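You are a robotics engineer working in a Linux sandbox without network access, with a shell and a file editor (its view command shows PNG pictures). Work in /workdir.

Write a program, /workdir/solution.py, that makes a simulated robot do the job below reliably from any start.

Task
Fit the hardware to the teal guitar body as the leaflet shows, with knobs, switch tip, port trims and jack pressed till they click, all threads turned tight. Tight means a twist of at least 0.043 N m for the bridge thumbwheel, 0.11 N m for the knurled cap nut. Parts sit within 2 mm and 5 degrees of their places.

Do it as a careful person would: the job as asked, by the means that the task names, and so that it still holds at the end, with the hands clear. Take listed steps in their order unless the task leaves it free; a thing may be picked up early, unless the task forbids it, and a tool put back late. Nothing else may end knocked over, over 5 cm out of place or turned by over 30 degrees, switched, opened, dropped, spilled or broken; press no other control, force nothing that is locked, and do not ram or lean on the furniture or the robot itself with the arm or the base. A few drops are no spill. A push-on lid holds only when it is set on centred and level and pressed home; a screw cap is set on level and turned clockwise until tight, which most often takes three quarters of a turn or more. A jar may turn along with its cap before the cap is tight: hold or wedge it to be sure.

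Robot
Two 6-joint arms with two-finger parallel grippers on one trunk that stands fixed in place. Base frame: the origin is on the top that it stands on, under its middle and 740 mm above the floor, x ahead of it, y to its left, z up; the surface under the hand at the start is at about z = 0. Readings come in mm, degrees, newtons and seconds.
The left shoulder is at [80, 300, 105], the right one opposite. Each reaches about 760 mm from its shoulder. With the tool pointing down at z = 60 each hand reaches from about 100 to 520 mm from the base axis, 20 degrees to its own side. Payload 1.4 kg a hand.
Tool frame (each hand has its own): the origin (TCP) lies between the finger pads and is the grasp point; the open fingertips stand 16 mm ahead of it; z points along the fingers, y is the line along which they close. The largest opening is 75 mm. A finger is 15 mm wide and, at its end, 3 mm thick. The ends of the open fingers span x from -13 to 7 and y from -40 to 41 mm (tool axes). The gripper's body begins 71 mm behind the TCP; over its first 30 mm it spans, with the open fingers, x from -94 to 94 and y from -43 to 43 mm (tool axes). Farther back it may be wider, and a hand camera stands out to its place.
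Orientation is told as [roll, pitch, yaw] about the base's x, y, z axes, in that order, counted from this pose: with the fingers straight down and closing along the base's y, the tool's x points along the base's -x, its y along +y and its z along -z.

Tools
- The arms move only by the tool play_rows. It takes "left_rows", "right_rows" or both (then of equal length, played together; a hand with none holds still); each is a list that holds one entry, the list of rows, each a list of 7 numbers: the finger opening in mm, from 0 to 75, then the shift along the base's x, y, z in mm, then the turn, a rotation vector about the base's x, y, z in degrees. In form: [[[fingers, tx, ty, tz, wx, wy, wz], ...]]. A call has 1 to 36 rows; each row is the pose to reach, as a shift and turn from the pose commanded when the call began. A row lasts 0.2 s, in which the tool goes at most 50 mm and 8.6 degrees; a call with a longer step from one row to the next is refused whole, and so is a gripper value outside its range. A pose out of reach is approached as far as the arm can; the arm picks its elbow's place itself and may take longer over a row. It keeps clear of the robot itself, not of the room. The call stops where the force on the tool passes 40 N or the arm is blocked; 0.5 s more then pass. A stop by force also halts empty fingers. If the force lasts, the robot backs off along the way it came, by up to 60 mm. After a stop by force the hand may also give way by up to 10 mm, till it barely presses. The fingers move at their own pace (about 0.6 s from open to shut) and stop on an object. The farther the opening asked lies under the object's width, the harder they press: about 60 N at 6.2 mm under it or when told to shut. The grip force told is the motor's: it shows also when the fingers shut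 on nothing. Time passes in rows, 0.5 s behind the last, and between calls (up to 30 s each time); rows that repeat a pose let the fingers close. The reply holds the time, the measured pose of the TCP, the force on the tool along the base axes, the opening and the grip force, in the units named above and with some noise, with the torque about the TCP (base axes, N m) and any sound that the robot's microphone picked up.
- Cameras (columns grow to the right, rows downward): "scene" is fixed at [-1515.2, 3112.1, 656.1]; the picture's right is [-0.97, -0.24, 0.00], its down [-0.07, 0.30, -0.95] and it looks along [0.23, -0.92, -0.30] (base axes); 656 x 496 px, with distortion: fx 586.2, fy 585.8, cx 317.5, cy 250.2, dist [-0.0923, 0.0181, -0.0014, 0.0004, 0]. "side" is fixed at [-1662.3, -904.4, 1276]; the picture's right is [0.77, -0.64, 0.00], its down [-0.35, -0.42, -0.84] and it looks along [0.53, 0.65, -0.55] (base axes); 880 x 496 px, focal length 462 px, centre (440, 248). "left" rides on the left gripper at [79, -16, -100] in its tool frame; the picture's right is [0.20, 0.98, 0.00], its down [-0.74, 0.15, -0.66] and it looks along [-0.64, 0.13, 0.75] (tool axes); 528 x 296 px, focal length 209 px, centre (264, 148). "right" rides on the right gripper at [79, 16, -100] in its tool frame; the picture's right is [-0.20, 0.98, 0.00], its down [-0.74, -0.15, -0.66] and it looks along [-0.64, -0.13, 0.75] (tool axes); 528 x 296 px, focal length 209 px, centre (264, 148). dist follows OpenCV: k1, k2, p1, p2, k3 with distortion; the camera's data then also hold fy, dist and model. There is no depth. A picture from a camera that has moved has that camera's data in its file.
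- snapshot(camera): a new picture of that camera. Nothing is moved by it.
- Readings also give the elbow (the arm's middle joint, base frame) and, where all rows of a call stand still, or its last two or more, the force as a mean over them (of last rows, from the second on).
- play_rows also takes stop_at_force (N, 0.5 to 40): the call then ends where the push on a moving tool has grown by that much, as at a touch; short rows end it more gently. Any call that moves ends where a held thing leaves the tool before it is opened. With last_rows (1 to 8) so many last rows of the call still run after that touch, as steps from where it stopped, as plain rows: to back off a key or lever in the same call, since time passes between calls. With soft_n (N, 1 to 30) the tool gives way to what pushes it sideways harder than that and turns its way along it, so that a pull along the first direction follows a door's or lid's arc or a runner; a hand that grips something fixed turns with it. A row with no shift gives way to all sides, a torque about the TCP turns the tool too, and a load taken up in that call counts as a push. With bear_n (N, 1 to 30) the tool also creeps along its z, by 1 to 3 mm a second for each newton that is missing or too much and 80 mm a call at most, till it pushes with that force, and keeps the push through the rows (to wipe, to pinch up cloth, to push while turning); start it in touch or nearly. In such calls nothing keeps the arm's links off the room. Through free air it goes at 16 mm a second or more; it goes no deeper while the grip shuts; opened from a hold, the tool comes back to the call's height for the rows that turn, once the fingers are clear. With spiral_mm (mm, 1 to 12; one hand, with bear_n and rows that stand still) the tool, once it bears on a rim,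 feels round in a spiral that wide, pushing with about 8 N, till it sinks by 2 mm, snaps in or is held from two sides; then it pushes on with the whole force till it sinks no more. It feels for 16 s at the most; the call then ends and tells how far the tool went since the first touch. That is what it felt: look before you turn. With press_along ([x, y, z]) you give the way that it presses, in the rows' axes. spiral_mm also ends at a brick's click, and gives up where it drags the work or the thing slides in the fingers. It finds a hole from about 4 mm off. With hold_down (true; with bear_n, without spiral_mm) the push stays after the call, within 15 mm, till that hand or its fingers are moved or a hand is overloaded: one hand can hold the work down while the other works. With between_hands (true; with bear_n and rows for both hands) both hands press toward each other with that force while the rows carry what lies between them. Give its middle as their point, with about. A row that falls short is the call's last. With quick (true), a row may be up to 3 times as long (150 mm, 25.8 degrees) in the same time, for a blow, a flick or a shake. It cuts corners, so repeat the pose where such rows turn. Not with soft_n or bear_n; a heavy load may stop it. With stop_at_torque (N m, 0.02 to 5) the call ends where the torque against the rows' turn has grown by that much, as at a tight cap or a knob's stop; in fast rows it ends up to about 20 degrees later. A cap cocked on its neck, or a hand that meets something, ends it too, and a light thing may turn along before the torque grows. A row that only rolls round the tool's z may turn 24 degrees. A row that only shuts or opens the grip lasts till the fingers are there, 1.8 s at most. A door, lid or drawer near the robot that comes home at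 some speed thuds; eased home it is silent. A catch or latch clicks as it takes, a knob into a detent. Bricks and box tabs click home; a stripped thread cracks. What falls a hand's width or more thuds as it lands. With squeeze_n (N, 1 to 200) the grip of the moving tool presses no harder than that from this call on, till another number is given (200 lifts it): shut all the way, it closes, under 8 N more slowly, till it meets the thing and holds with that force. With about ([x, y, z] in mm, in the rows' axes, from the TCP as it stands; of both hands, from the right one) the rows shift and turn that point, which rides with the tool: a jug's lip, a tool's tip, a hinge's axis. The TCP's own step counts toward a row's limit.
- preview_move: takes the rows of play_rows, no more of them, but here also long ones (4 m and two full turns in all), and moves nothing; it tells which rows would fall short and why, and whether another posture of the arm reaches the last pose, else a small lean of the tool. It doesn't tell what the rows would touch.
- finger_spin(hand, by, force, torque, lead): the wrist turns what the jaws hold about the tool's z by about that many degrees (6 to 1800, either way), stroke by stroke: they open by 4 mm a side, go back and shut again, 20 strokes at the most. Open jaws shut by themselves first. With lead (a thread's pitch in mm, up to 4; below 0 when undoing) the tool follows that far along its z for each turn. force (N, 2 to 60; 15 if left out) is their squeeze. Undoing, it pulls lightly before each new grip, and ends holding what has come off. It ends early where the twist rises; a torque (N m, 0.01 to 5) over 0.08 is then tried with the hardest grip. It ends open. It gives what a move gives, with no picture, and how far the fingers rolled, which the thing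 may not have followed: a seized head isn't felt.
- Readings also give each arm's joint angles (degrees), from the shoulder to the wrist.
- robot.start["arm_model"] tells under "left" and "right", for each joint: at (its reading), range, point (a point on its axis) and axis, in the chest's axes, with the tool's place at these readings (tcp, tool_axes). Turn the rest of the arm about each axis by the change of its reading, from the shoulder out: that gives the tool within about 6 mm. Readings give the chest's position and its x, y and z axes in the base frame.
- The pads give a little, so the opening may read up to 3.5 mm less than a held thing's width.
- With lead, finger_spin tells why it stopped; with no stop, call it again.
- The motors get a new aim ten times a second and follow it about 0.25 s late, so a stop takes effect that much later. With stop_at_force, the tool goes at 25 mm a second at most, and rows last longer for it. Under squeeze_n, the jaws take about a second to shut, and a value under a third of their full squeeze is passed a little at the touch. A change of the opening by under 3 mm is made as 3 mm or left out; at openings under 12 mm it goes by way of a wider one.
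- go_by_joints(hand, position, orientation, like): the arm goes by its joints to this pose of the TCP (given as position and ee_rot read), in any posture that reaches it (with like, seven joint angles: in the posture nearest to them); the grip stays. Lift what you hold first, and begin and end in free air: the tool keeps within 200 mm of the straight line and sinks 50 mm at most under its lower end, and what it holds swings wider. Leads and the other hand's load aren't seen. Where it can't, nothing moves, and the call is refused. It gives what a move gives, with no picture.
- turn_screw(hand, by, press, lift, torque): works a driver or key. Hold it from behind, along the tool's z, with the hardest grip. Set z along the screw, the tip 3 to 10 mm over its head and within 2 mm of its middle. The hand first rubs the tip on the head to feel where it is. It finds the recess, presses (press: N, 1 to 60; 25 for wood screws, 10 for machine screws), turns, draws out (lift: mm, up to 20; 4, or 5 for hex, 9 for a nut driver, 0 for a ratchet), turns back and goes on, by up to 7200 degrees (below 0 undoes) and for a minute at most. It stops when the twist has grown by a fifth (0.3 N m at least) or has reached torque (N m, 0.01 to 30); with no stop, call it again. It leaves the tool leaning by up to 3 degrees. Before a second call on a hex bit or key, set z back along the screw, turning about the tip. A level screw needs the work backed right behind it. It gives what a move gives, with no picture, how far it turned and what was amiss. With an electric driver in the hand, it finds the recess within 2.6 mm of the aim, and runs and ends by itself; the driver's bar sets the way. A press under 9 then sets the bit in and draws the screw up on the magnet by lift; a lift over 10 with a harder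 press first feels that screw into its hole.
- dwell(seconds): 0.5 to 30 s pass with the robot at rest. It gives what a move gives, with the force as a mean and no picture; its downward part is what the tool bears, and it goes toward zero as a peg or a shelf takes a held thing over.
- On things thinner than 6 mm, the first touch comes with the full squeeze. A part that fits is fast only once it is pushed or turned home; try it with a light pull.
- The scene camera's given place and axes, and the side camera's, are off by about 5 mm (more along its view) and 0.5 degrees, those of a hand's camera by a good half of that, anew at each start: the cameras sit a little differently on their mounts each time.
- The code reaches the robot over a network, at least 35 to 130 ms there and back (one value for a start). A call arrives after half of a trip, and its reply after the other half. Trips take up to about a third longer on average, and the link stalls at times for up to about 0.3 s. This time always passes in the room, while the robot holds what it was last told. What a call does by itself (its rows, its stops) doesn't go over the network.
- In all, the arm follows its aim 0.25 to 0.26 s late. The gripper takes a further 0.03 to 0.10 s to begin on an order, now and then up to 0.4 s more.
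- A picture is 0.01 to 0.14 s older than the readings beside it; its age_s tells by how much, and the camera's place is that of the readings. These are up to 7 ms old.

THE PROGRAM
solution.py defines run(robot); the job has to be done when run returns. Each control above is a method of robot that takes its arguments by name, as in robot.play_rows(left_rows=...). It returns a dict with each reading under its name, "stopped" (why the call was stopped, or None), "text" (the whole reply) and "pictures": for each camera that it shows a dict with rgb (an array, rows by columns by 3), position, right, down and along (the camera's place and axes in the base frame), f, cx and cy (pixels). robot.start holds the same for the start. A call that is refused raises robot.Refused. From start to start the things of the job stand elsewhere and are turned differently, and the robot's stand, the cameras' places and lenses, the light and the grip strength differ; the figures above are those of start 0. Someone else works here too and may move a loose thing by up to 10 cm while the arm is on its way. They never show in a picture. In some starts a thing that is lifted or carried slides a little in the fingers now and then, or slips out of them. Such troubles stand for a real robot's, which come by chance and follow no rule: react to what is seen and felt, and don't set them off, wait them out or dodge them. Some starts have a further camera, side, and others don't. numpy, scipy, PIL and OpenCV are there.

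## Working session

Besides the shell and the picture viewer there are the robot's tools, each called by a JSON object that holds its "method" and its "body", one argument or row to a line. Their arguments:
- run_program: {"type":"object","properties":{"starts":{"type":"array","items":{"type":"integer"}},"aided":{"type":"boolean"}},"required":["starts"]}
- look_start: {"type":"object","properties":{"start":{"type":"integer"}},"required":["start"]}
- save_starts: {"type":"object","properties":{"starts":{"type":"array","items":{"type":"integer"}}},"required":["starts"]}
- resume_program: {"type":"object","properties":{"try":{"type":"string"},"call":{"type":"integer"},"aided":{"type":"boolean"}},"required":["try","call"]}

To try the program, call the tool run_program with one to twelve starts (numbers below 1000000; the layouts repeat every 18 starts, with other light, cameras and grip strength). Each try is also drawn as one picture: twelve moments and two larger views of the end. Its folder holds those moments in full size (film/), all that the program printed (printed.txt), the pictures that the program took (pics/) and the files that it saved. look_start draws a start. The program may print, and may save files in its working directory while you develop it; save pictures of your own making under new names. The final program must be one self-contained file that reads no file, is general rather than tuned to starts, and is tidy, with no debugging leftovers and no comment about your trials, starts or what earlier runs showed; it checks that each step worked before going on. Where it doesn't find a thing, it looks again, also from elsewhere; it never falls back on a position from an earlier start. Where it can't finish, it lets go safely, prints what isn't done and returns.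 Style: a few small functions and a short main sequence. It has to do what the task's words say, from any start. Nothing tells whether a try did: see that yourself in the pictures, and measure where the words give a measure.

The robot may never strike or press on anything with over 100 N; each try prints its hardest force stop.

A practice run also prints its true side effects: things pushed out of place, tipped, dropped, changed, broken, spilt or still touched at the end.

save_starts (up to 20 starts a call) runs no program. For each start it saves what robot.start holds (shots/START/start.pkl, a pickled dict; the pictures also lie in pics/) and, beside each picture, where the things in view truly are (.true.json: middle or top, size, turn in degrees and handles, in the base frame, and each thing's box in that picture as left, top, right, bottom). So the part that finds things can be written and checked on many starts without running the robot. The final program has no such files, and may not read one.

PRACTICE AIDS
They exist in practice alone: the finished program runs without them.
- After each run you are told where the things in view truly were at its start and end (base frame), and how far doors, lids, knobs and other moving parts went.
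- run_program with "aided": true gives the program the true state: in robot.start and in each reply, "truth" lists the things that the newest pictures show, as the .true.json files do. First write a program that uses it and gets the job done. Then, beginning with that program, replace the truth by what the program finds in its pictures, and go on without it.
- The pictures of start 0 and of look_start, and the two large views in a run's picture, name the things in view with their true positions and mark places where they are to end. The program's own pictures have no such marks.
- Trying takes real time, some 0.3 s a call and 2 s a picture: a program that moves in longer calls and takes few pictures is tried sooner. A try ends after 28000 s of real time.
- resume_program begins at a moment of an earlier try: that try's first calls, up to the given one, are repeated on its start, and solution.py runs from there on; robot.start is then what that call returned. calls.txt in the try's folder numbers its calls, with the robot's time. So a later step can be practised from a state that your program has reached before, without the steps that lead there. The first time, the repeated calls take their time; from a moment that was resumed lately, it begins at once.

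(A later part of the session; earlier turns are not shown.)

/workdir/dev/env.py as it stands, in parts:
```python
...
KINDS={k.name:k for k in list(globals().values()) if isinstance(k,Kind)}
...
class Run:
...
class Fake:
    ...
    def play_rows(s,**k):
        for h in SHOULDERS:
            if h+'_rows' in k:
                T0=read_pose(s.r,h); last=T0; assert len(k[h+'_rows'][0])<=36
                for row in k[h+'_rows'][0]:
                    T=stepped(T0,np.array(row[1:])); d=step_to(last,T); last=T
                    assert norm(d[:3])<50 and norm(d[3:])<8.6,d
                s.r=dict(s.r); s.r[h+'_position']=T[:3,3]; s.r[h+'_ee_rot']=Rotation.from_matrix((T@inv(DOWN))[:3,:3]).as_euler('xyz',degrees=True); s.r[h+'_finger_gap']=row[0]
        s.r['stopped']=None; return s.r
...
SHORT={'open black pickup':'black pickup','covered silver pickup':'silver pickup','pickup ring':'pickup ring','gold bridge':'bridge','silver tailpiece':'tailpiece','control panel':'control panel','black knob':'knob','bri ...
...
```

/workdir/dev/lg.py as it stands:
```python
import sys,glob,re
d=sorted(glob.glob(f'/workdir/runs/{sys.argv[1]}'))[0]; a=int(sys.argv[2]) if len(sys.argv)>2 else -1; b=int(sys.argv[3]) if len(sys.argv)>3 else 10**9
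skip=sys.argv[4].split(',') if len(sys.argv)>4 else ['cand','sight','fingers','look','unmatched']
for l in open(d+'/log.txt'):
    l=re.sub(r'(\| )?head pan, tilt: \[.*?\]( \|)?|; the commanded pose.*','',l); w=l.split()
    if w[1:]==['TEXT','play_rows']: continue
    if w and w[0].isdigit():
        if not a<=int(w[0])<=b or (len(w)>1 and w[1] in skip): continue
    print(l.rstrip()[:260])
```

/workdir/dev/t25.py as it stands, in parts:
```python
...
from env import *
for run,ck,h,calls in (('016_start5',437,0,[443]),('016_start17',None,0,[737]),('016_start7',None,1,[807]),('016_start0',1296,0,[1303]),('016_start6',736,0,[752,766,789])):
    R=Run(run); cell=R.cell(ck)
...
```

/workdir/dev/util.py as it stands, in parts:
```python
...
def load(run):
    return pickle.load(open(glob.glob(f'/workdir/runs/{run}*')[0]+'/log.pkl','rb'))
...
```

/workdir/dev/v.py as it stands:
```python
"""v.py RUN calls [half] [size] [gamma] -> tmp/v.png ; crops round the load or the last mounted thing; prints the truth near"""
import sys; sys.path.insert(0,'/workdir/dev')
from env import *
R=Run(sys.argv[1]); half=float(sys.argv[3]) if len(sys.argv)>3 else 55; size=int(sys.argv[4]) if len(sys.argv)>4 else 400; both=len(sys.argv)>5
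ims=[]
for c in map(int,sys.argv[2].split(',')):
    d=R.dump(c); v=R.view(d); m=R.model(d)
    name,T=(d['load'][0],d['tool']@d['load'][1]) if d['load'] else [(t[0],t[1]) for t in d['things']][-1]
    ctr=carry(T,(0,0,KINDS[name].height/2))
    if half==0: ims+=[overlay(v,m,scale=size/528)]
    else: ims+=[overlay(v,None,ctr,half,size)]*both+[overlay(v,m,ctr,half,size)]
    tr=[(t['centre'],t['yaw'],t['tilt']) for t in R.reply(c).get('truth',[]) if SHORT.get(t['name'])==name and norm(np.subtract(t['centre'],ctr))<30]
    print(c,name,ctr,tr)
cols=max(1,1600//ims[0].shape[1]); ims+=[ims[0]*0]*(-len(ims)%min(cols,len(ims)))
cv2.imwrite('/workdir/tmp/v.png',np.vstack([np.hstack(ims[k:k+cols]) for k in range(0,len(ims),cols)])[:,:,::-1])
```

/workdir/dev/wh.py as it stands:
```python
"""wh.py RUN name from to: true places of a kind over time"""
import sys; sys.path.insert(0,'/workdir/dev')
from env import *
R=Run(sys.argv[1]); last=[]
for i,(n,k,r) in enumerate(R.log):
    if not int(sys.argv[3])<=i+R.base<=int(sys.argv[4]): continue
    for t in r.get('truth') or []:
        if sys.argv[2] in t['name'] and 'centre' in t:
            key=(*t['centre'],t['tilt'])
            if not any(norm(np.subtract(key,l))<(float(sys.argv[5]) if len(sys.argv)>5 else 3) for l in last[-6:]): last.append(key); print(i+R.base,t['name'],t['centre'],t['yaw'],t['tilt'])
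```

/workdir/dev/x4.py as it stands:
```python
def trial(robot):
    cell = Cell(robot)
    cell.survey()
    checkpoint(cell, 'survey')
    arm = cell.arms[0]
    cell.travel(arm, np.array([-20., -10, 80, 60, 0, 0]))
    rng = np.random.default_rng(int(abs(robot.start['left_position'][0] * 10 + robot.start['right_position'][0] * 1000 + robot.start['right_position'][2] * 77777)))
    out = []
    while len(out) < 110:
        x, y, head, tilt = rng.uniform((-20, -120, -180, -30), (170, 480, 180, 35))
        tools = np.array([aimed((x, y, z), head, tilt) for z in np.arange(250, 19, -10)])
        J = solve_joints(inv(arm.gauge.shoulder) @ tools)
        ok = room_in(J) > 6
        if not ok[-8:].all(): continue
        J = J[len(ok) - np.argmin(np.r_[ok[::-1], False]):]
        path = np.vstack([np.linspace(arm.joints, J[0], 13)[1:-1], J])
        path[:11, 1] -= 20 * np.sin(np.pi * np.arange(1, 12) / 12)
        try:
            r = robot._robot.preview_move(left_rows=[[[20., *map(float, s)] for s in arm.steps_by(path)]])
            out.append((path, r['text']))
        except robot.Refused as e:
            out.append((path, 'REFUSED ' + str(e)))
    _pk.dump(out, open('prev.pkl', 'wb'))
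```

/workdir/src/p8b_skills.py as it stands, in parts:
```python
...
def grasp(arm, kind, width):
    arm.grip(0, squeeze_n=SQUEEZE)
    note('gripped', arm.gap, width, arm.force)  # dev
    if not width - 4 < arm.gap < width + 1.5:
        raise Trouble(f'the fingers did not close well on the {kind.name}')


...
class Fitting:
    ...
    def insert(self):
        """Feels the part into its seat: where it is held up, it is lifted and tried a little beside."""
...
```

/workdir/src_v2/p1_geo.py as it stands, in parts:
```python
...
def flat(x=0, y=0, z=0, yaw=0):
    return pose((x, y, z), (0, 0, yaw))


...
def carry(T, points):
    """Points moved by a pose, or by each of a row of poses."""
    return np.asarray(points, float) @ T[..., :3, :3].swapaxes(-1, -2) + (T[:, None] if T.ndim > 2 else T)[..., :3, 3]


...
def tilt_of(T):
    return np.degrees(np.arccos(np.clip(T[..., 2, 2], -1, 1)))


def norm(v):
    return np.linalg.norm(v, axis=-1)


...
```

```bash
cd /workdir; grep -E "PROBE sw|TRY sw|PLAN sw|SLIP|PRINT|snap|press|TAP" runs/016_start4/log.txt | awk '$1>904 && $1<1045' | cut -c1-130; echo; grep -E "PROBE sw|TRY sw|PLAN sw|SLIP|PRINT|snap|press|TAP" runs/016_start9/log.txt | awk '$1>980 && $1<1245' | cut -c1-130; python3 dev/wh.py 016_start9 switch 1130 1245 1.5 | cut -c1-70 | tail -12; echo;  grep -E "PROBE kn|TRY kn|PLAN kn|SLIP|PRINT|snap|press|TAP" runs/016_start7/log.txt | awk '$1>797 && $1<1045' | cut -c1-130 | head -14
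```

```text
915 PRINT switch tip: a pose is out of reach
920 SLIP
927 PLAN switch tip left 0.00 True 0.00 0.00 [205.3 72.8]
944 SLIP
947 SLIP
952 PROBE switch tip 1.01 [0.50 0.12 -0.86] [-0.91 3.26 12.0 -0.41 -0.11 0.30] [3.40 0.30 11.3]
960 TRY switch tip 0 [0.00 0.00] [0.04 0.18 11.1 0.28 -0.25 -0.21] 11.0 [2.90 2.00 18.0]
970 TRY switch tip 1 [0.00 0.00] [-1.48 1.01 11.2 -0.11 0.02 0.00] 11.0 [3.30 -0.70 10.4]
980 TRY switch tip 2 [-0.49 -0.10] [-1.58 0.28 11.2 0.04 -0.19 -0.06] 11.0 [3.50 -0.80 12.4]
990 TRY switch tip 3 [0.44 0.43] [-0.20 0.89 11.1 0.04 0.08 0.15] 11.0 [3.30 -1.00 11.1]
1002 TRY switch tip 4 [0.05 -0.61] [0.19 -1.20 11.2 0.14 0.24 -0.27] 11.0 [2.60 -1.50 7.40]
1008 SLIP
1014 PROBE switch tip -0.20 [0.47 0.12 -0.88] [-0.30 4.48 10.8 -0.02 0.09 0.03] [3.40 -1.10 10.8]
1021 TRY switch tip 5 [-0.71 0.42] [-0.23 0.24 11.0 0.10 -0.12 0.33] 11.0 [3.30 -1.30 11.2]
1025 SLIP
1035 TEXT play_rows heard: snap
1037 SLIP
1037 TRY switch tip 6 [1.11 0.09] [1.11 0.14 1.21 -0.16 2.83 -0.04] 11.0 [4.60 -0.90 16.2]

982 PLAN switch tip right 4.95 True 0.00 0.00 [331.2 -327.9]
994 SLIP
997 SLIP
1006 PROBE switch tip 0.04 [-0.32 0.21 -0.92] [-0.96 -3.02 11.0 -0.23 -0.90 0.28] [-0.30 3.10 4.70]
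1013 TRY switch tip 0 [0.00 0.00] [0.35 -0.11 11.2 -0.45 -0.25 0.24] 11.0 [-0.30 1.40 4.30]
1024 SLIP
1024 TRY switch tip 1 [0.00 0.00] [-0.37 -0.86 11.5 0.80 1.80 -0.21] 11.0 [-0.10 2.90 4.00]
1031 SLIP
1036 PROBE switch tip 0.28 [-0.31 0.21 -0.93] [-1.07 -3.04 11.3 -0.26 -1.25 0.54] [0.20 4.30 7.00]
1042 SLIP
1046 TRY switch tip 2 [0.45 -0.22] [-0.46 -0.87 11.7 -0.31 -0.62 0.59] 11.0 [-0.10 1.10 4.30]
1053 SLIP
1058 PROBE switch tip 0.20 [-0.34 0.22 -0.92] [-0.71 -3.64 11.2 0.08 -0.39 0.39] [0.80 2.20 5.50]
1070 SLIP
1070 TRY switch tip 3 [-0.62 -0.07] [-1.43 -0.52 8.03 0.33 1.97 0.22] 11.0 [1.00 4.90 5.60]
1080 PROBE switch tip 0.02 [-0.30 0.21 -0.93] [-1.02 -3.32 11.0 0.17 -0.33 0.20] [-0.30 2.60 2.80]
1091 TRY switch tip 4 [0.34 0.51] [0.92 0.98 11.5 0.28 -0.60 0.18] 11.0 [-2.10 -3.10 3.90]
1104 SLIP
1104 PROBE switch tip 0.82 [-0.29 0.20 -0.93] [-1.19 -3.89 11.8 -1.26 -3.89 0.15] [-0.90 -1.10 0.60]
1108 SLIP
1115 SLIP
1115 TRY switch tip 5 [0.30 -0.77] [-0.21 -1.19 10.9 0.80 3.21 0.24] 11.0 [0.30 3.80 5.50]
1128 PROBE switch tip -0.22 [-0.29 0.21 -0.93] [-0.95 -2.43 10.8 0.14 -0.56 0.10] [0.10 2.20 4.70]
1137 TRY switch tip 6 [-0.92 0.61] [-0.60 -0.29 10.7 -0.09 -0.42 -0.02] 11.0 [-1.00 2.70 5.10]
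1141 SLIP
1144 SLIP
1149 TRY switch tip 7 [1.13 -0.05] [1.38 -0.83 8.55 -0.16 -0.91 0.51] 11.0 [0.70 2.50 3.30]
1164 SLIP
1164 PROBE switch tip -1.93 [-0.08 0.15 -0.99] [0.20 -3.03 9.07 -0.20 -1.94 0.04] [-1.70 -2.20 2.50]
1168 SLIP
1176 TRY switch tip 8 [-0.70 -0.66] [-1.14 -1.16 6.82 -0.16 -0.35 0.24] 10.9 [-0.30 0.50 2.60]
1178 press 7 -2.86 [-0.84 0.08] [-0.40 1.70 5.90] 0
1179 press 7 -3.23 [0.10 -0.38] [-1.00 3.30 9.00] 0
1180 press 12 -4.26 [-0.05 -0.45] [-2.70 -2.70 10.8] 0
1181 press 17 -5.19 [-0.33 -0.28] [-1.30 2.20 16.8] 0
1182 press 22 -5.80 [-0.50 -0.40] [-2.90 -1.50 19.6] 0
1185 TAP switch tip left 0.07
1203 press 7 -1.10 [-0.52 0.26] [-0.30 1.80 5.80] 0
1204 press 12 -1.70 [0.05 0.88] [0.80 0.10 14.2] 0
1205 press 17 -2.04 [-0.26 0.81] [0.40 1.00 19.4] 0
1206 press 22 -3.15 [-0.49 0.91] [-0.40 2.70 21.3] 0
1207 press 27 -4.74 [-1.66 2.09] [0.40 -0.20 22.3] 0
1208 press 27 -6.24 [-1.76 2.38] [-0.70 1.80 22.9] 0
1209 press 27 -6.73 [-2.22 2.52] [0.70 1.50 24.5] 0
1211 TAP switch tip left 0.07
1228 press 7 -1.90 [0.27 1.06] [1.20 -0.20 5.00] 0
1229 press 7 -2.41 [0.01 1.01] [1.20 -1.10 11.5] 0
1230 press 12 -2.71 [0.79 1.22] [-0.90 1.50 15.6] 0
1231 press 17 -3.11 [0.57 1.37] [0.50 1.70 18.4] 0
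1232 press 22 -3.61 [-0.11 1.29] [-0.70 1.90 21.5] 0
1233 press 27 -5.75 [-1.30 2.26] [1.30 2.30 23.4] 0
1234 press 27 -7.44 [-1.72 2.49] [1.50 2.90 24.5] 0
1235 press 27 -7.75 [-1.83 2.50] [1.50 1.90 27.1] 0
1236 press 32 -8.46 [-1.75 2.96] [-0.80 2.00 32.9] 0
1239 PRINT unconfirmed switch tip
1152 amber switch tip [253.0, 93.0, 73.0] 165.0 25
1154 amber switch tip [253.0, 97.0, 77.0] 165.0 26
1155 amber switch tip [253.0, 94.0, 74.0] 165.0 26
1158 amber switch tip [253.0, 96.0, 73.0] 165.0 26
1159 amber switch tip [253.0, 95.0, 70.0] 165.0 26
1161 amber switch tip [253.0, 95.0, 66.0] 165.0 26
1166 amber switch tip [252.0, 98.0, 68.0] 165.0 24
1169 amber switch tip [254.0, 98.0, 70.0] 165.0 29
1172 amber switch tip [253.0, 98.0, 68.0] 165.0 29
1173 amber switch tip [253.0, 98.0, 65.0] 165.0 29
1175 amber switch tip [252.0, 98.0, 63.0] 165.0 30
1184 amber switch tip [242.0, 94.0, 45.0] 13.0 90

798 PLAN knob left 14.9 True 10.00 10.00 [523.1 543.3]
816 SLIP
821 SLIP
828 SLIP
828 PROBE knob 1.05 [0.12 -0.25 -0.96] [4.77 2.33 13.4 2.44 -0.29 -0.17] [0.80 -5.90 12.9]
832 SLIP
839 SLIP
839 TRY knob 0 [0.00 0.00] [-0.50 2.27 13.2 4.12 -0.06 -0.21] 12.4 [-1.40 -6.40 13.2]
852 PROBE knob 0.72 [0.11 -0.30 -0.95] [3.66 0.03 13.1 0.45 0.21 -0.45] [0.90 -3.50 9.60]
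860 SLIP
860 TRY knob 1 [0.00 0.00] [-0.78 -1.50 9.95 -4.75 0.20 0.22] 12.4 [-1.00 -4.40 13.2]
872 SLIP
872 PROBE knob 0.04 [0.12 -0.22 -0.97] [3.67 1.95 12.4 6.45 -0.19 -0.27] [-0.20 -5.90 13.2]
880 SLIP
```

```bash
cd /workdir; cat > dev/he.py <<'E'
"""he.py RUN from to: held part's estimate against the truth (relative to the body's error)"""
import sys; sys.path.insert(0,'/workdir/dev')
from env import *
def held(R,a,b):
    body=None
    for i,(n,k,r) in enumerate(R.log):
        c=i+R.base
        for t in r.get('truth') or []:
            if t['name']=='teal guitar body': body=t
        ds=[d for d in R.dumps if d['call']==c and d['load']] if a<=c<=b and n=='snapshot' else []
        if not ds or body is None: continue
        d=ds[-1]; name=d['load'][0]; T=d['tool']@d['load'][1]; TB=[t[1] for t in d['things'] if t[0]=='guitar body'][0]
        TT=flat(*body['centre'][:2],38,body['yaw']+90)@flat(-6,10.7)
        est=carry(inv(TB)@T,(0,0,KINDS[name].height/2))
        tr=[(carry(inv(TT),t['centre']),t['tilt']) for t in r.get('truth',[]) if SHORT.get(t['name'])==name]
        if not tr: continue
        p,tilt=min(tr,key=lambda x:norm(x[0]-est)); yield c,name,est,p,tilt_of(T),tilt,d
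if __name__=='__main__':
    R=Run(sys.argv[1])
    for c,name,est,p,a,b,d in held(R,int(sys.argv[2]),int(sys.argv[3])): print(c,name[:6],'err',(est-p).round(1),'tilt %.0f/%d'%(a,b),end=' | ' if c%2 else '\n')
E
python3 dev/he.py 016_start9 982 1120; echo; python3 dev/he.py 016_start7 798 880; python3 dev/v.py 016_start9 994,997,1006,1024,1046,1070,1104,1137 22 400
```

```text
993 switch err [-0.2 -0.  -0.4] tilt 0/1 | 994 switch err [ 0.1 -0.1 -0.7] tilt 4/1
997 switch err [-0.4  0.  -1.3] tilt 7/4 | 1000 switch err [-0.  -0.5 -1.5] tilt 0/11
1006 switch err [-0.1 -1.3 -0.7] tilt 1/12
1010 switch err [-0.1 -0.4 -1.2] tilt 0/11
1013 switch err [ 0.2 -0.5 -0.6] tilt 1/11 | 1017 switch err [ 0.4 -1.3 -1.2] tilt 0/11 | 1020 switch err [-0.3 -0.6 -1.2] tilt 0/11
1024 switch err [-0.2 -0.5 -0.3] tilt 2/11
1028 switch err [ 0.  -1.5 -0.2] tilt 0/13
1031 switch err [ 0.5 -1.2 -0.6] tilt 2/13 | 1036 switch err [-0.4 -1.6 -0.5] tilt 1/12
1039 switch err [-0.3 -1.5 -0.1] tilt 0/11 | 1042 switch err [-0.2 -1.4 -0.6] tilt 2/11
1046 switch err [ 0.2 -1.4 -0.1] tilt 1/13
1050 switch err [-0.6 -0.8 -0.8] tilt 0/12
1053 switch err [-0.6 -0.9 -0.1] tilt 2/13 | 1058 switch err [ 0.  -1.3 -0.6] tilt 0/11
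1062 switch err [-0.7 -1.6 -0.9] tilt 1/10
1065 switch err [-0.5 -0.8 -1.3] tilt 0/10 | 1070 switch err [-0.1 -1.4  0.3] tilt 2/11
1074 switch err [-0.2 -1.4 -1.1] tilt 0/12
1076 switch err [-0.  -1.3 -1.5] tilt 0/13
1080 switch err [-0.3 -1.1 -0.8] tilt 0/13
1084 switch err [-0.4 -1.3 -0.8] tilt 0/13
1087 switch err [-0.4 -1.3 -1.2] tilt 0/13 | 1091 switch err [-0.6 -0.8 -1.3] tilt 1/13 | 1095 switch err [-0.1 -1.3 -1. ] tilt 0/13 | 1098 switch err [-0.4 -1.  -0.9] tilt 0/12
1104 switch err [ 0.8 -1.5  0. ] tilt 4/13
1108 switch err [-1.  -0.8 -1.3] tilt 1/9
1111 switch err [-1.2 -0.9 -1.2] tilt 0/10 | 1115 switch err [-1.2 -1.1 -0.9] tilt 3/10 | 1119 switch err [-1.  -1.2 -1.3] tilt 0/13 | 
815 knob err [ 0.  -4.1 -0.9] tilt 0/93 | 816 knob err [ 0.1 -1.8 -4.4] tilt 12/93
819 knob err [ 0.5 -0.9 -4.9] tilt 0/92 | 821 knob err [ 0.4  0.3 -2.5] tilt 4/92 | 828 knob err [0.3 1.1 0.6] tilt 2/92
832 knob err [ 1.1  0.1 -2.3] tilt 3/91
835 knob err [ 0.8  0.1 -2.3] tilt 0/92 | 839 knob err [0.9 1.8 0.3] tilt 4/91 | 843 knob err [1.2 1.  0.4] tilt 0/92 | 846 knob err [0.7 1.  0.1] tilt 0/91
852 knob err [1.3 1.1 0.3] tilt 1/91
856 knob err [ 0.8  1.5 -0.9] tilt 0/91
857 knob err [ 0.9  1.5 -0.9] tilt 0/91 | 860 knob err [ 0.8 -0.4 -2.9] tilt 5/91
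864 knob err [ 0.4  0.4 -2.9] tilt 0/91
867 knob err [ 0.9  0.1 -2.7] tilt 0/91 | 872 knob err [ 1.2  1.2 -0.4] tilt 6/91
876 knob err [ 0.3  1.  -0.9] tilt 0/91
880 knob err [ 0.9  0.2 -2.3] tilt 5/91
994 switch tip [252.02  93.45  95.25] [([256.0, 96.0, 96.0], 164.0, 1)]
997 switch tip [249.53  91.62  69.69] [([254.0, 94.0, 71.0], 165.0, 4)]
1006 switch tip [250.8   91.27  65.22] [([255.0, 95.0, 66.0], 165.0, 12)]
1024 switch tip [251.73  93.03  65.63] [([256.0, 96.0, 66.0], 165.0, 11)]
1046 switch tip [251.17  93.17  65.84] [([255.0, 97.0, 66.0], 166.0, 13)]
1070 switch tip [250.85  93.23  62.2 ] [([255.0, 97.0, 62.0], 165.0, 11)]
1104 switch tip [249.75  90.12  65.95] [([253.0, 94.0, 66.0], 165.0, 13)]
1137 switch tip [250.78  93.59  64.89] [([255.0, 97.0, 66.0], 165.0, 14)]
```

View /workdir/tmp/v.png

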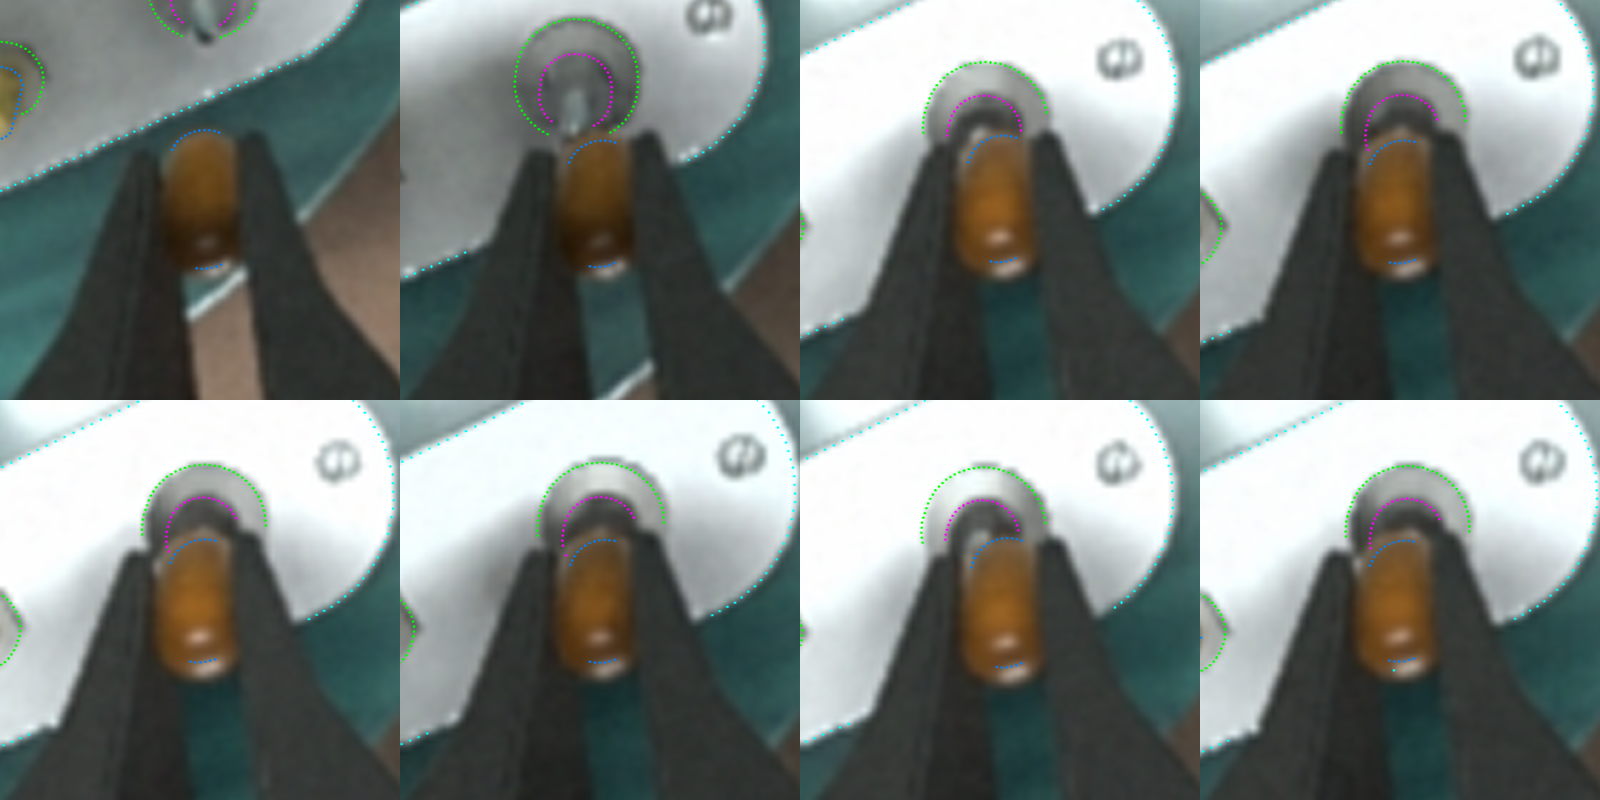

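```bash
cd /workdir; python3 dev/wh.py 016_start7 knob 0 816 | cut -c1-70 | tail -22; python3 dev/lg.py 016_start7 798 816 cand,sight,fingers,look,unmatched,push,line,locate | cut -c1-200
```

```text
763 black knob [252.0, 392.0, 70.0] -119.0 2
766 black knob [253.0, 394.0, 67.0] -119.0 2
766 black knob [256.0, 423.0, 51.0] 11.0 0
767 black knob [252.0, 394.0, 64.0] -119.0 2
767 black knob [527.0, 548.0, 9.0] -169.0 0
771 black knob [257.0, 392.0, 65.0] -119.0 2
785 black knob [256.0, 391.0, 62.0] -119.0 1
786 black knob [257.0, 391.0, 59.0] -119.0 2
787 black knob [257.0, 391.0, 56.0] -119.0 2
787 black knob [256.0, 423.0, 51.0] 10.0 0
789 black knob [257.0, 391.0, 53.0] -119.0 2
789 black knob [527.0, 548.0, 9.0] -169.0 0
796 black knob [257.0, 392.0, 51.0] -119.0 0
800 black knob [406.0, 707.0, 9.0] -85.0 0
808 black knob [523.0, 543.0, 9.0] -169.0 0
809 black knob [527.0, 545.0, 9.0] 140.0 88
810 black knob [257.0, 423.0, 51.0] 10.0 0
811 black knob [526.0, 544.0, 10.0] 126.0 92
812 black knob [532.0, 549.0, 51.0] 140.0 87
813 black knob [375.0, 386.0, 116.0] 3.0 92
814 black knob [256.0, 364.0, 95.0] -99.0 93
815 black knob [257.0, 392.0, 51.0] -119.0 0
798 focus 0.84 1425 [-0.10 0.00 0.74 0.13 0.02 0.03]
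798 INSPECT knob 1.00 57 0.93 [0.16 0.19 0.52 2.41 -0.63 0.01]
798 CHECKPOINT knob real 1250 cpu 49
798 PLAN knob left 14.9 True 10.00 10.00 [523.1 543.3]
802 focus 0.96 58 [2.34 1.46 -0.10 0.00 0.00 0.01]
807 TEXT play_rows left hand out of reach, approached as far as the arm can: row 1 (row 1: joint 4 at its end (1 is at the shoulder); short by 11.0 mm and 1.0 degrees)
810 at grasp [2.86 1.08 2.89 0.07 -0.60 0.35]
811 gripped 17.2 19 [-0.60 -0.40 1.20]
816 load False 0.29 31 [0.85 -0.12 0.01 0.01 0.00 0.00] loose 0.54 [1.66 0.14 3.73 -0.04 -11.9 -0.01]
816 SLIP
816 focus 0.75 1250 [-0.03 -0.28 0.14 -0.10 0.20 -0.10]
```

```bash
cd /workdir; cat > dev/t31.py <<'E'
import sys; sys.path.insert(0,'/workdir/dev')
from he import *
import re,collections
rows=collections.defaultdict(list)
for dd in sorted(glob.glob('/workdir/runs/016_*')):
    R=Run(os.path.basename(dd)); L=open(dd+'/log.txt').read().split('\n')
    H={c:(name,est,p,a,b,d) for c,name,est,p,a,b,d in held(R,0,10**9)}
    first=False
    for i,l in enumerate(L):
        w=l.split()
        if len(w)<2: continue
        if w[1]=='gripped': first=True
        if w[1]=='load' and first:
            first=False; c=int(w[0]); v=[float(x) for x in re.findall(r'-?\d+\.?\d*',l)][1:]
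            if c not in H: continue
            name,est,p,a,b,d=H[c]; slip='SLIP' in L[i+1]
            if slip or norm(est-p)>2.2 or abs(a-b)>4: print(dd[-7:],c,name,'SLIP' if slip else '','firm %.2f'%v[0],'loose %.2f'%v[8],np.array(v[9:15])[[0,2,4]].round(1),'err',(est-p).round(1),'tilt %.0f/%d'%(a,b))
            rows[name].append(v[0])
for k,v in rows.items(): print(k,np.percentile(v,[0,25,50,100]))
E
python3 dev/t31.py
```

```text
_start0 1053 bridge SLIP firm 0.54 loose 0.74 [-0.3  1.2  6. ] err [-0.9 -0.1 -2.5] tilt 6/0
_start0 1099 control panel  firm 0.68 loose 0.69 [-0.3 -0.5 -0.9] err [ 0.2  0.4 -2.4] tilt 0/0
_start0 1471 jack SLIP firm 0.55 loose 0.76 [-5.5  5.5 -5.3] err [-1.9  0.6  0.3] tilt 81/80
_start0 1697 small port trim  firm 0.64 loose 0.63 [ 0.3 -0.4 -0. ] err [-377.3   95.4   13.7] tilt 1/0
_start0 1718 small port trim  firm 0.86 loose 0.86 [ 1.6 -2.5  0.7] err [ 0.4 -2.1 -3.1] tilt 0/1
_start1 1116 switch tip SLIP firm 0.00 loose 0.72 [0.5 0.2 0.2] err [ 0.1 -0.9  0. ] tilt 1/0
start13 324 pickup ring  firm 0.56 loose 0.57 [-0.9  0.6 -0.2] err [ 0.6  2.1 -0.7] tilt 0/0
start13 452 cap nut  firm 0.95 loose 0.93 [-0.2  0.4 -1.2] err [ 1.  -0.4  2.3] tilt 1/1
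start17 317 tailpiece  firm 0.78 loose 0.78 [1.4 1.4 0.1] err [ 0.6 -0.6  2.5] tilt 0/0
start17 411 cap nut  firm 0.79 loose 0.82 [ 1.  -1.8 -5.8] err [ 2.5 -0.6 -2.7] tilt 1/1
_start2 95 black pickup SLIP firm 0.60 loose 0.90 [ 0.3  1.5 -4.5] err [ 1.5 -0.3 -0.8] tilt 5/4
_start2 218 silver pickup SLIP firm 0.48 loose 0.88 [ 0.7  3.9 -0.3] err [-0.6 -0.6  0.7] tilt 1/1
_start2 295 pickup ring  firm 0.75 loose 0.76 [ 0.1 -0.8  1.1] err [ 0.9 -2.1 -0.9] tilt 0/0
_start2 735 thumbwheel  firm 0.66 loose 0.68 [ 0.4 -1.7 -0.8] err [ 1.4  0.3 -1.9] tilt 0/0
_start2 901 control panel SLIP firm 0.08 loose 0.64 [0.9 5.1 0.4] err [-0.4 -0.2 -0.6] tilt 1/2
_start2 1090 knob SLIP firm 0.71 loose 1.00 [-0.8  1.5 -4.2] err [ 0.7 -1.4 -0.4] tilt 4/0
_start2 1201 jack  firm 0.63 loose 0.64 [ 0.8 -0.4  1.4] err [2.  1.1 1.1] tilt 80/80
_start4 397 cap nut  firm 0.86 loose 0.99 [ 0.9 -1.9 -1.9] err [ 0.2  0.9 -3.1] tilt 0/1
_start4 1415 large port trim SLIP firm 0.29 loose 0.67 [2.8 0.7 0.2] err [ 0.6 -0.5 -0.5] tilt 1/1
_start5 107 silver pickup  firm 0.80 loose 0.90 [ 0.3  2.3 -1.7] err [-2.1 -0.3  3.5] tilt 0/2
_start5 1236 jack  firm 0.87 loose 0.90 [-1.3  0.9  0.4] err [-2.3  0.9 -0.5] tilt 81/80
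_start6 959 small port trim  firm 0.68 loose 0.69 [-1.5 -1.1 -0.1] err [ 1.1  1.6 -1.5] tilt 0/0
_start7 405 thumbwheel  firm 0.84 loose 0.79 [ 0.1 -2.3  1.7] err [ 0.6  0.3 -2.8] tilt 0/4
_start7 816 knob SLIP firm 0.29 loose 0.54 [  1.7   3.7 -11.9] err [ 0.1 -1.8 -4.4] tilt 12/93
_start7 1247 small port trim  firm 0.87 loose 0.87 [ 0.5 -0.8 -0.3] err [-22.9 -83.7  43.9] tilt 0/0
_start8 96 black pickup SLIP firm 0.57 loose 0.79 [-1.2  2.8 -1.8] err [-0.8 -0.5  3.5] tilt 1/2
_start8 286 tailpiece  firm 0.92 loose 0.93 [ 0.9 -0.7  0.5] err [-3.  -1.7  0.4] tilt 0/0
_start8 858 control panel  firm 0.79 loose 0.84 [ 0.2  1.1 -0.6] err [ 0.4 -0.  -2.5] tilt 1/1
_start8 933 switch tip  firm 0.00 loose 0.00 [ 0. -0. -0.] err [ 0.2  1.2 -2.3] tilt 1/0
_start8 1187 jack SLIP firm 0.48 loose 0.61 [2.2 1.5 0.3] err [0.4 1.3 1.9] tilt 81/80
_start9 994 switch tip SLIP firm 0.72 loose 0.92 [ 0.6  0.8 -4.2] err [ 0.1 -0.1 -0.7] tilt 4/1
black pickup [0.57 0.91 0.96 0.98]
silver pickup [0.48 0.84 0.89 0.92]
pickup ring [0.51 0.74 0.77 0.93]
tailpiece [0.35 0.79 0.84 0.94]
cap nut [0.73 0.81 0.86 0.98]
thumbwheel [0.59 0.76 0.77 0.89]
bridge [0.54 0.71 0.77 0.87]
control panel [0.08 0.7  0.79 0.83]
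switch tip [0.   0.53 0.78 0.97]
knob [0.29 0.85 0.91 1.  ]
jack [0.48 0.62 0.67 0.87]
large port trim [0.29 0.62 0.77 0.87]
small port trim [0.64 0.68 0.77 0.87]
```

```bash
cd /workdir; grep -E "PROBE kn|TRY kn|PLAN kn|SLIP|PRINT|snap|press|TAP|INSP|heard" runs/016_start5/log.txt | awk '$1>1038 && $1<=1121' | cut -c1-130; python3 dev/wh.py 016_start5 knob 1060 1121 0.5 | cut -c1-70 | awk '$4!~/\[5/' | tail -12;  grep -h heard runs/016_*/log.txt | sed 's/.*heard/heard/; s/|.*//' | sort | uniq -c; grep -h TAP runs/016_*/log.txt | awk '{print $3,$4}' | sort | uniq -c; python3 - <<'E'
import sys; sys.path.insert(0,'/workdir/dev')
from env import *
R=Run('016_start5')
for i in range(1038,1121):
    n,k,r=R.log[i]
    if n=='snapshot': print(i,r['text'][:300].replace('\n',' | '),list(r)); break
E
```

```text
1057 PROBE knob 0.10 [0.18 0.52 -0.84] [-4.05 2.29 12.5 -0.23 -0.28 -0.03] [1.50 1.90 15.2]
1067 TRY knob 0 [0.00 0.00] [0.27 0.03 1.11 0.23 -0.12 -0.19] 12.4 [0.80 0.70 15.0]
1069 press 7 -0.40 [0.11 0.35] [-1.10 2.10 10.6] 0
1070 press 12 -0.51 [0.04 0.62] [-2.00 2.90 12.8] 0
1071 press 17 -0.90 [-0.09 0.77] [-0.30 0.90 17.2] 0
1072 press 22 -1.29 [-0.23 0.78] [-0.10 1.30 20.7] 0
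1075 TAP knob left 0.02
1091 press 7 -0.38 [-0.06 0.41] [0.50 1.50 10.8] 0
1092 press 12 -0.65 [0.02 0.40] [-1.00 0.70 11.8] 0
1093 press 17 -1.11 [-0.02 1.13] [-0.40 -0.40 17.2] 0
1094 press 22 -1.88 [-0.23 0.69] [0.00 2.00 21.7] 0
1095 press 27 -3.06 [-0.33 0.89] [-0.90 0.60 23.3] 0
1097 TAP knob left 0.02
1112 press 7 -0.39 [0.08 0.36] [-0.10 1.70 10.0] 0
1113 press 12 -0.70 [0.11 0.72] [0.50 1.40 16.6] 0
1114 press 17 -1.40 [-0.15 0.60] [0.20 1.30 22.1] 0
1115 press 22 -2.47 [-0.56 0.72] [0.40 1.00 23.1] 0
1116 press 27 -4.09 [-1.76 0.58] [-0.20 3.30 25.6] 0
1117 press 27 -4.80 [-1.94 0.49] [0.20 3.00 30.2] 0
1118 press 32 -5.21 [-1.95 0.63] [-1.70 3.40 34.3] 0
1121 INSPECT knob 0.95 53 1.25 [0.13 0.20 0.93 1.94 -0.34 -0.00]
1121 PRINT unconfirmed knob
1121 PLAN knob left 0.01 True 0.00 0.02 [228.6 531.5]
1064 black knob [256.0, 262.0, 53.0] 16.0 1
1065 black knob [256.0, 262.0, 52.0] 16.0 0
1065 black knob [256.0, 293.0, 51.0] -31.0 0
1065 black knob [256.0, 324.0, 51.0] -26.0 0
1068 black knob [256.0, 262.0, 51.0] 16.0 0
1073 black knob [257.0, 262.0, 53.0] 16.0 1
1073 black knob [257.0, 293.0, 53.0] -31.0 1
1073 black knob [257.0, 324.0, 53.0] -26.0 1
1074 black knob [257.0, 262.0, 51.0] 16.0 0
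1074 black knob [257.0, 293.0, 51.0] -31.0 0
1074 black knob [257.0, 324.0, 51.0] -26.0 0
1077 black knob [237.0, 530.0, 9.0] -109.0 0
     89 heard: snap
      6 jack left
      3 jack right
      2 knob left
     12 large port
     24 small port
      2 switch tip
1038 taken ['stopped', 'text', 'taken', 'truth', 'pictures']
```

```bash
cd /workdir; cat > dev/bias.py <<'E'
import sys; sys.path.insert(0,'/workdir/dev')
from env import *
import re,collections
nums=lambda s:[float(x) for x in re.findall(r'-?\d+\.?\d*',s)]
ok=collections.defaultdict(list); ins=collections.defaultdict(list); pr=collections.defaultdict(list)
for dd in sorted(d for p in sys.argv[1:] for d in glob.glob(f'/workdir/runs/{p}_*')):
    last=None; ray=None
    for l in open(dd+'/log.txt'):
        m=re.match(r'(\d+) (TRY|PROBE|INSPECT) ([a-z ]+?) (-?\d.*)',l)
        if not m: continue
        k,v=m[3],nums(m[4])
        if m[2]=='PROBE':
            ray=np.array(v[1:4])
            if last is None: pr[k].append(v[0])
        if m[2]=='TRY': last=(k,v)
        if m[2]=='INSPECT':
            if v[0]>0.55: ins[k].append(v[5])
            if last and last[0]==k:
                v=last[1]; d=ray[:2]/norm(ray[:2]); ok[k].append((np.dot(v[3:5],d),d[0]*v[4]-d[1]*v[3],v[5],v[3],v[4]))
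            last=None
for k,v in ok.items():
    v=np.array(v); print('%-16s n=%2d'%(k,len(v)),'along,across,z,x,y median',np.median(v,0),'sd',v.std(0)[:3],'| probe %.1f sd %.1f'%(np.median(pr[k]),np.std(pr[k])),'| inspect dz %.1f sd %.1f'%(np.median(ins[k]),np.std(ins[k])))
E
python3 dev/bias.py 016; python3 - <<'E'
import json,glob
seen={}
for f in glob.glob('/workdir/shots/*/pics/*.true.json')+glob.glob('/workdir/shots/*/*.true.json'):
    d=json.load(open(f)); d=d if isinstance(d,list) else d.get('things',d)
    for t in d:
        if 'size' in t: seen.setdefault(t['name'],t['size'])
print(seen)
E
```

```text
black pickup     n=11 along,across,z,x,y median [0.64 0.32 0.06 0.64 0.22] sd [0.42 0.22 0.14] | probe 0.5 sd 0.5 | inspect dz 1.3 sd 0.6
silver pickup    n=11 along,across,z,x,y median [-0.42 -0.11  0.52 -0.37 -0.06] sd [0.39 0.47 0.59] | probe -1.0 sd 1.4 | inspect dz 0.3 sd 0.5
pickup ring      n=22 along,across,z,x,y median [-0.14  0.22 -0.83 -0.18  0.28] sd [0.6  0.27 0.24] | probe 0.8 sd 0.5 | inspect dz -0.2 sd 0.5
tailpiece        n=11 along,across,z,x,y median [-0.47  0.09  0.36 -0.34  0.05] sd [0.54 0.42 0.64] | probe -0.9 sd 0.9 | inspect dz -0.1 sd 0.8
cap nut          n=24 along,across,z,x,y median [-0.2  -0.17  6.78 -0.02 -0.06] sd [0.37 0.27 0.58] | probe -1.4 sd 1.3 | inspect dz 0.8 sd 0.5
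thumbwheel       n=23 along,across,z,x,y median [ 0.11 -0.07  2.42  0.15  0.04] sd [0.32 0.26 0.13] | probe -0.4 sd 0.7 | inspect dz 0.1 sd 0.3
bridge           n=12 along,across,z,x,y median [-0.26  0.06  0.3  -0.32  0.12] sd [0.33 0.23 0.14] | probe 0.1 sd 0.8 | inspect dz -0.0 sd 0.8
control panel    n=11 along,across,z,x,y median [-0.39  0.2   0.2  -0.37  0.11] sd [0.63 0.54 1.04] | probe -1.4 sd 1.5 | inspect dz -0.2 sd 0.3
switch tip       n=11 along,across,z,x,y median [ 0.33  0.06  6.02  0.16 -0.19] sd [0.53 0.49 2.25] | probe 0.0 sd 1.3 | inspect dz 2.4 sd 1.1
knob             n=41 along,across,z,x,y median [0.18 0.04 1.24 0.14 0.03] sd [0.29 0.22 0.72] | probe -0.4 sd 0.8 | inspect dz 0.9 sd 0.4
jack             n= 3 along,across,z,x,y median [ 0.77 -0.12  5.58  0.73 -0.31] sd [0.55 0.34 1.09] | probe 1.6 sd 1.3 | inspect dz 0.7 sd 0.7
large port trim  n=12 along,across,z,x,y median [-0.3  -0.06  3.72 -0.04 -0.35] sd [0.37 0.28 0.94] | probe -0.6 sd 0.6 | inspect dz -0.6 sd 0.4
small port trim  n=24 along,across,z,x,y median [-0.27  0.03  3.5  -0.14 -0.1 ] sd [0.51 0.32 1.31] | probe -0.8 sd 0.9 | inspect dz -0.6 sd 0.6
{'open black pickup': [38.0, 70.0, 23.0], 'covered silver pickup': [38.0, 70.0, 23.0], 'pickup ring': [46.0, 91.0, 8.0], 'gold bridge': [13.0, 87.0, 12.0], 'silver tailpiece': [18.0, 102.0, 12.0], 'control panel': [176.0, 35.0, 37.0], 'black knob': [19.0, 19.0, 18.0], 'bridge thumbwheel': [18.0, 17.0, 6.0], 'knurled cap nut': [16.0, 16.0, 14.0], 'jack socket': [22.0, 22.0, 30.0], 'large port trim': [39.0, 39.0, 15.0], 'small port trim': [31.0, 31.0, 15.0], 'teal guitar body': [367.0, 334.0, 58.0], 'hardware leaflet': [420.0, 193.0, 265.0], 'peg board': [40.0, 250.0, 25.0], 'amber switch tip': [10.0, 10.0, 17.0], 'lid': [202.0, 202.0, 34.0], 'biscuit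 tin': [196.0, 196.0, 85.0]}
```

```bash
cd /workdir; cat > dev/slips.py <<'E'
import sys; sys.path.insert(0,'/workdir/dev')
from env import *
for dd in sorted(d for p in sys.argv[1:] for d in glob.glob(f'/workdir/runs/{p}_*')):
    if 'left the tool' not in open(dd+'/log.txt').read(): continue
    R=Run(os.path.basename(dd))
    for i,(n,k,r) in enumerate(R.log):
        if 'left the tool' in str(r.get('stopped')):
            h='left' if 'left_rows' in k else 'right'
            g=max(j for j in range(i) if R.log[j][1].get('squeeze_n')==60)
            name=[l for l in open(dd+'/log.txt') if ' PLAN ' in l and int(l.split()[0])<=i+R.base][-1].split(' PLAN ')[1].split(' left')[0].split(' right')[0]
            p=np.array(r[h+'_position']); print(dd[-11:],i+R.base,name,r['stopped'][:18],'calls after grasp',i-g,'time %.1f'%(r['time']-R.log[g][2]['time']),'grasp at',np.round(R.log[g][2][h+'_position']),'tool',p.round(),'gap',r[h+'_finger_gap'],r.get('heard'))
            out=[]
            for j in range(i,min(i+25,len(R.log))):
                ts=[t for t in R.log[j][2].get('truth') or [] if SHORT.get(t['name'])==name and 'centre' in t and norm(np.subtract(t['centre'][:2],p[:2]))<200]
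                for t in ts:
                    if (t['centre'],t['tilt']) not in out: out.append((t['centre'],t['tilt']))
            print('     ',out[:3])
E
python3 dev/slips.py 015 016
```

```text
/015_start4 456 cap nut stopped in row 17  calls after grasp 125 time 243.9 grasp at [ 318. -185.   46.] tool [394. 324.  76.] gap 0.0 None
      [([394.0, 312.0, 56.0], 0), ([312.0, 311.0, 92.0], 1), ([310.0, 311.0, 70.0], 2)]
/015_start4 648 thumbwheel stopped in row 17  calls after grasp 72 time 130.5 grasp at [ 243. -196.   45.] tool [383. 250.  62.] gap 0.0 None
      [([389.0, 257.0, 43.0], 0), ([315.0, 256.0, 89.0], 0), ([315.0, 258.0, 65.0], 0)]
/015_start4 733 bridge stopped in row 14  calls after grasp 77 time 135.2 grasp at [ 283. -190.   45.] tool [314. 251.  62.] gap 0.0 None
      [([353.0, 259.0, 93.0], 0), ([352.0, 258.0, 67.0], 1), ([352.0, 258.0, 66.0], 1)]
016_start13 1401 large port trim stopped in row 5 ( calls after grasp 1 time 1.5 grasp at [172.  -2.  27.] tool [173.  -2.  71.] gap 0.0 None
      [([170.0, -8.0, 8.0], 0)]
016_start17 300 tailpiece stopped in row 5 ( calls after grasp 1 time 1.8 grasp at [586. 570.  22.] tool [586. 569.  69.] gap 0.0 None
      [([591.0, 567.0, 6.0], 0), ([592.0, 567.0, 6.0], 0), ([591.0, 567.0, 51.0], 0)]
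/016_start2 1183 jack stopped in row 16  calls after grasp 2 time 5.5 grasp at [ 251. -413.   21.] tool [ 247. -226.   64.] gap 0.0 None
      [([254.0, -227.0, 16.0], 146), ([234.0, -241.0, 10.0], 80), ([234.0, -242.0, 10.0], 80)]
/016_start5 1194 jack stopped in row 5 ( calls after grasp 1 time 1.5 grasp at [175.  43.  30.] tool [175.  46.  74.] gap 0.0 None
      [([192.0, 43.0, 10.0], 84), ([192.0, 45.0, 10.0], 80), ([192.0, 46.0, 52.0], 80)]
```

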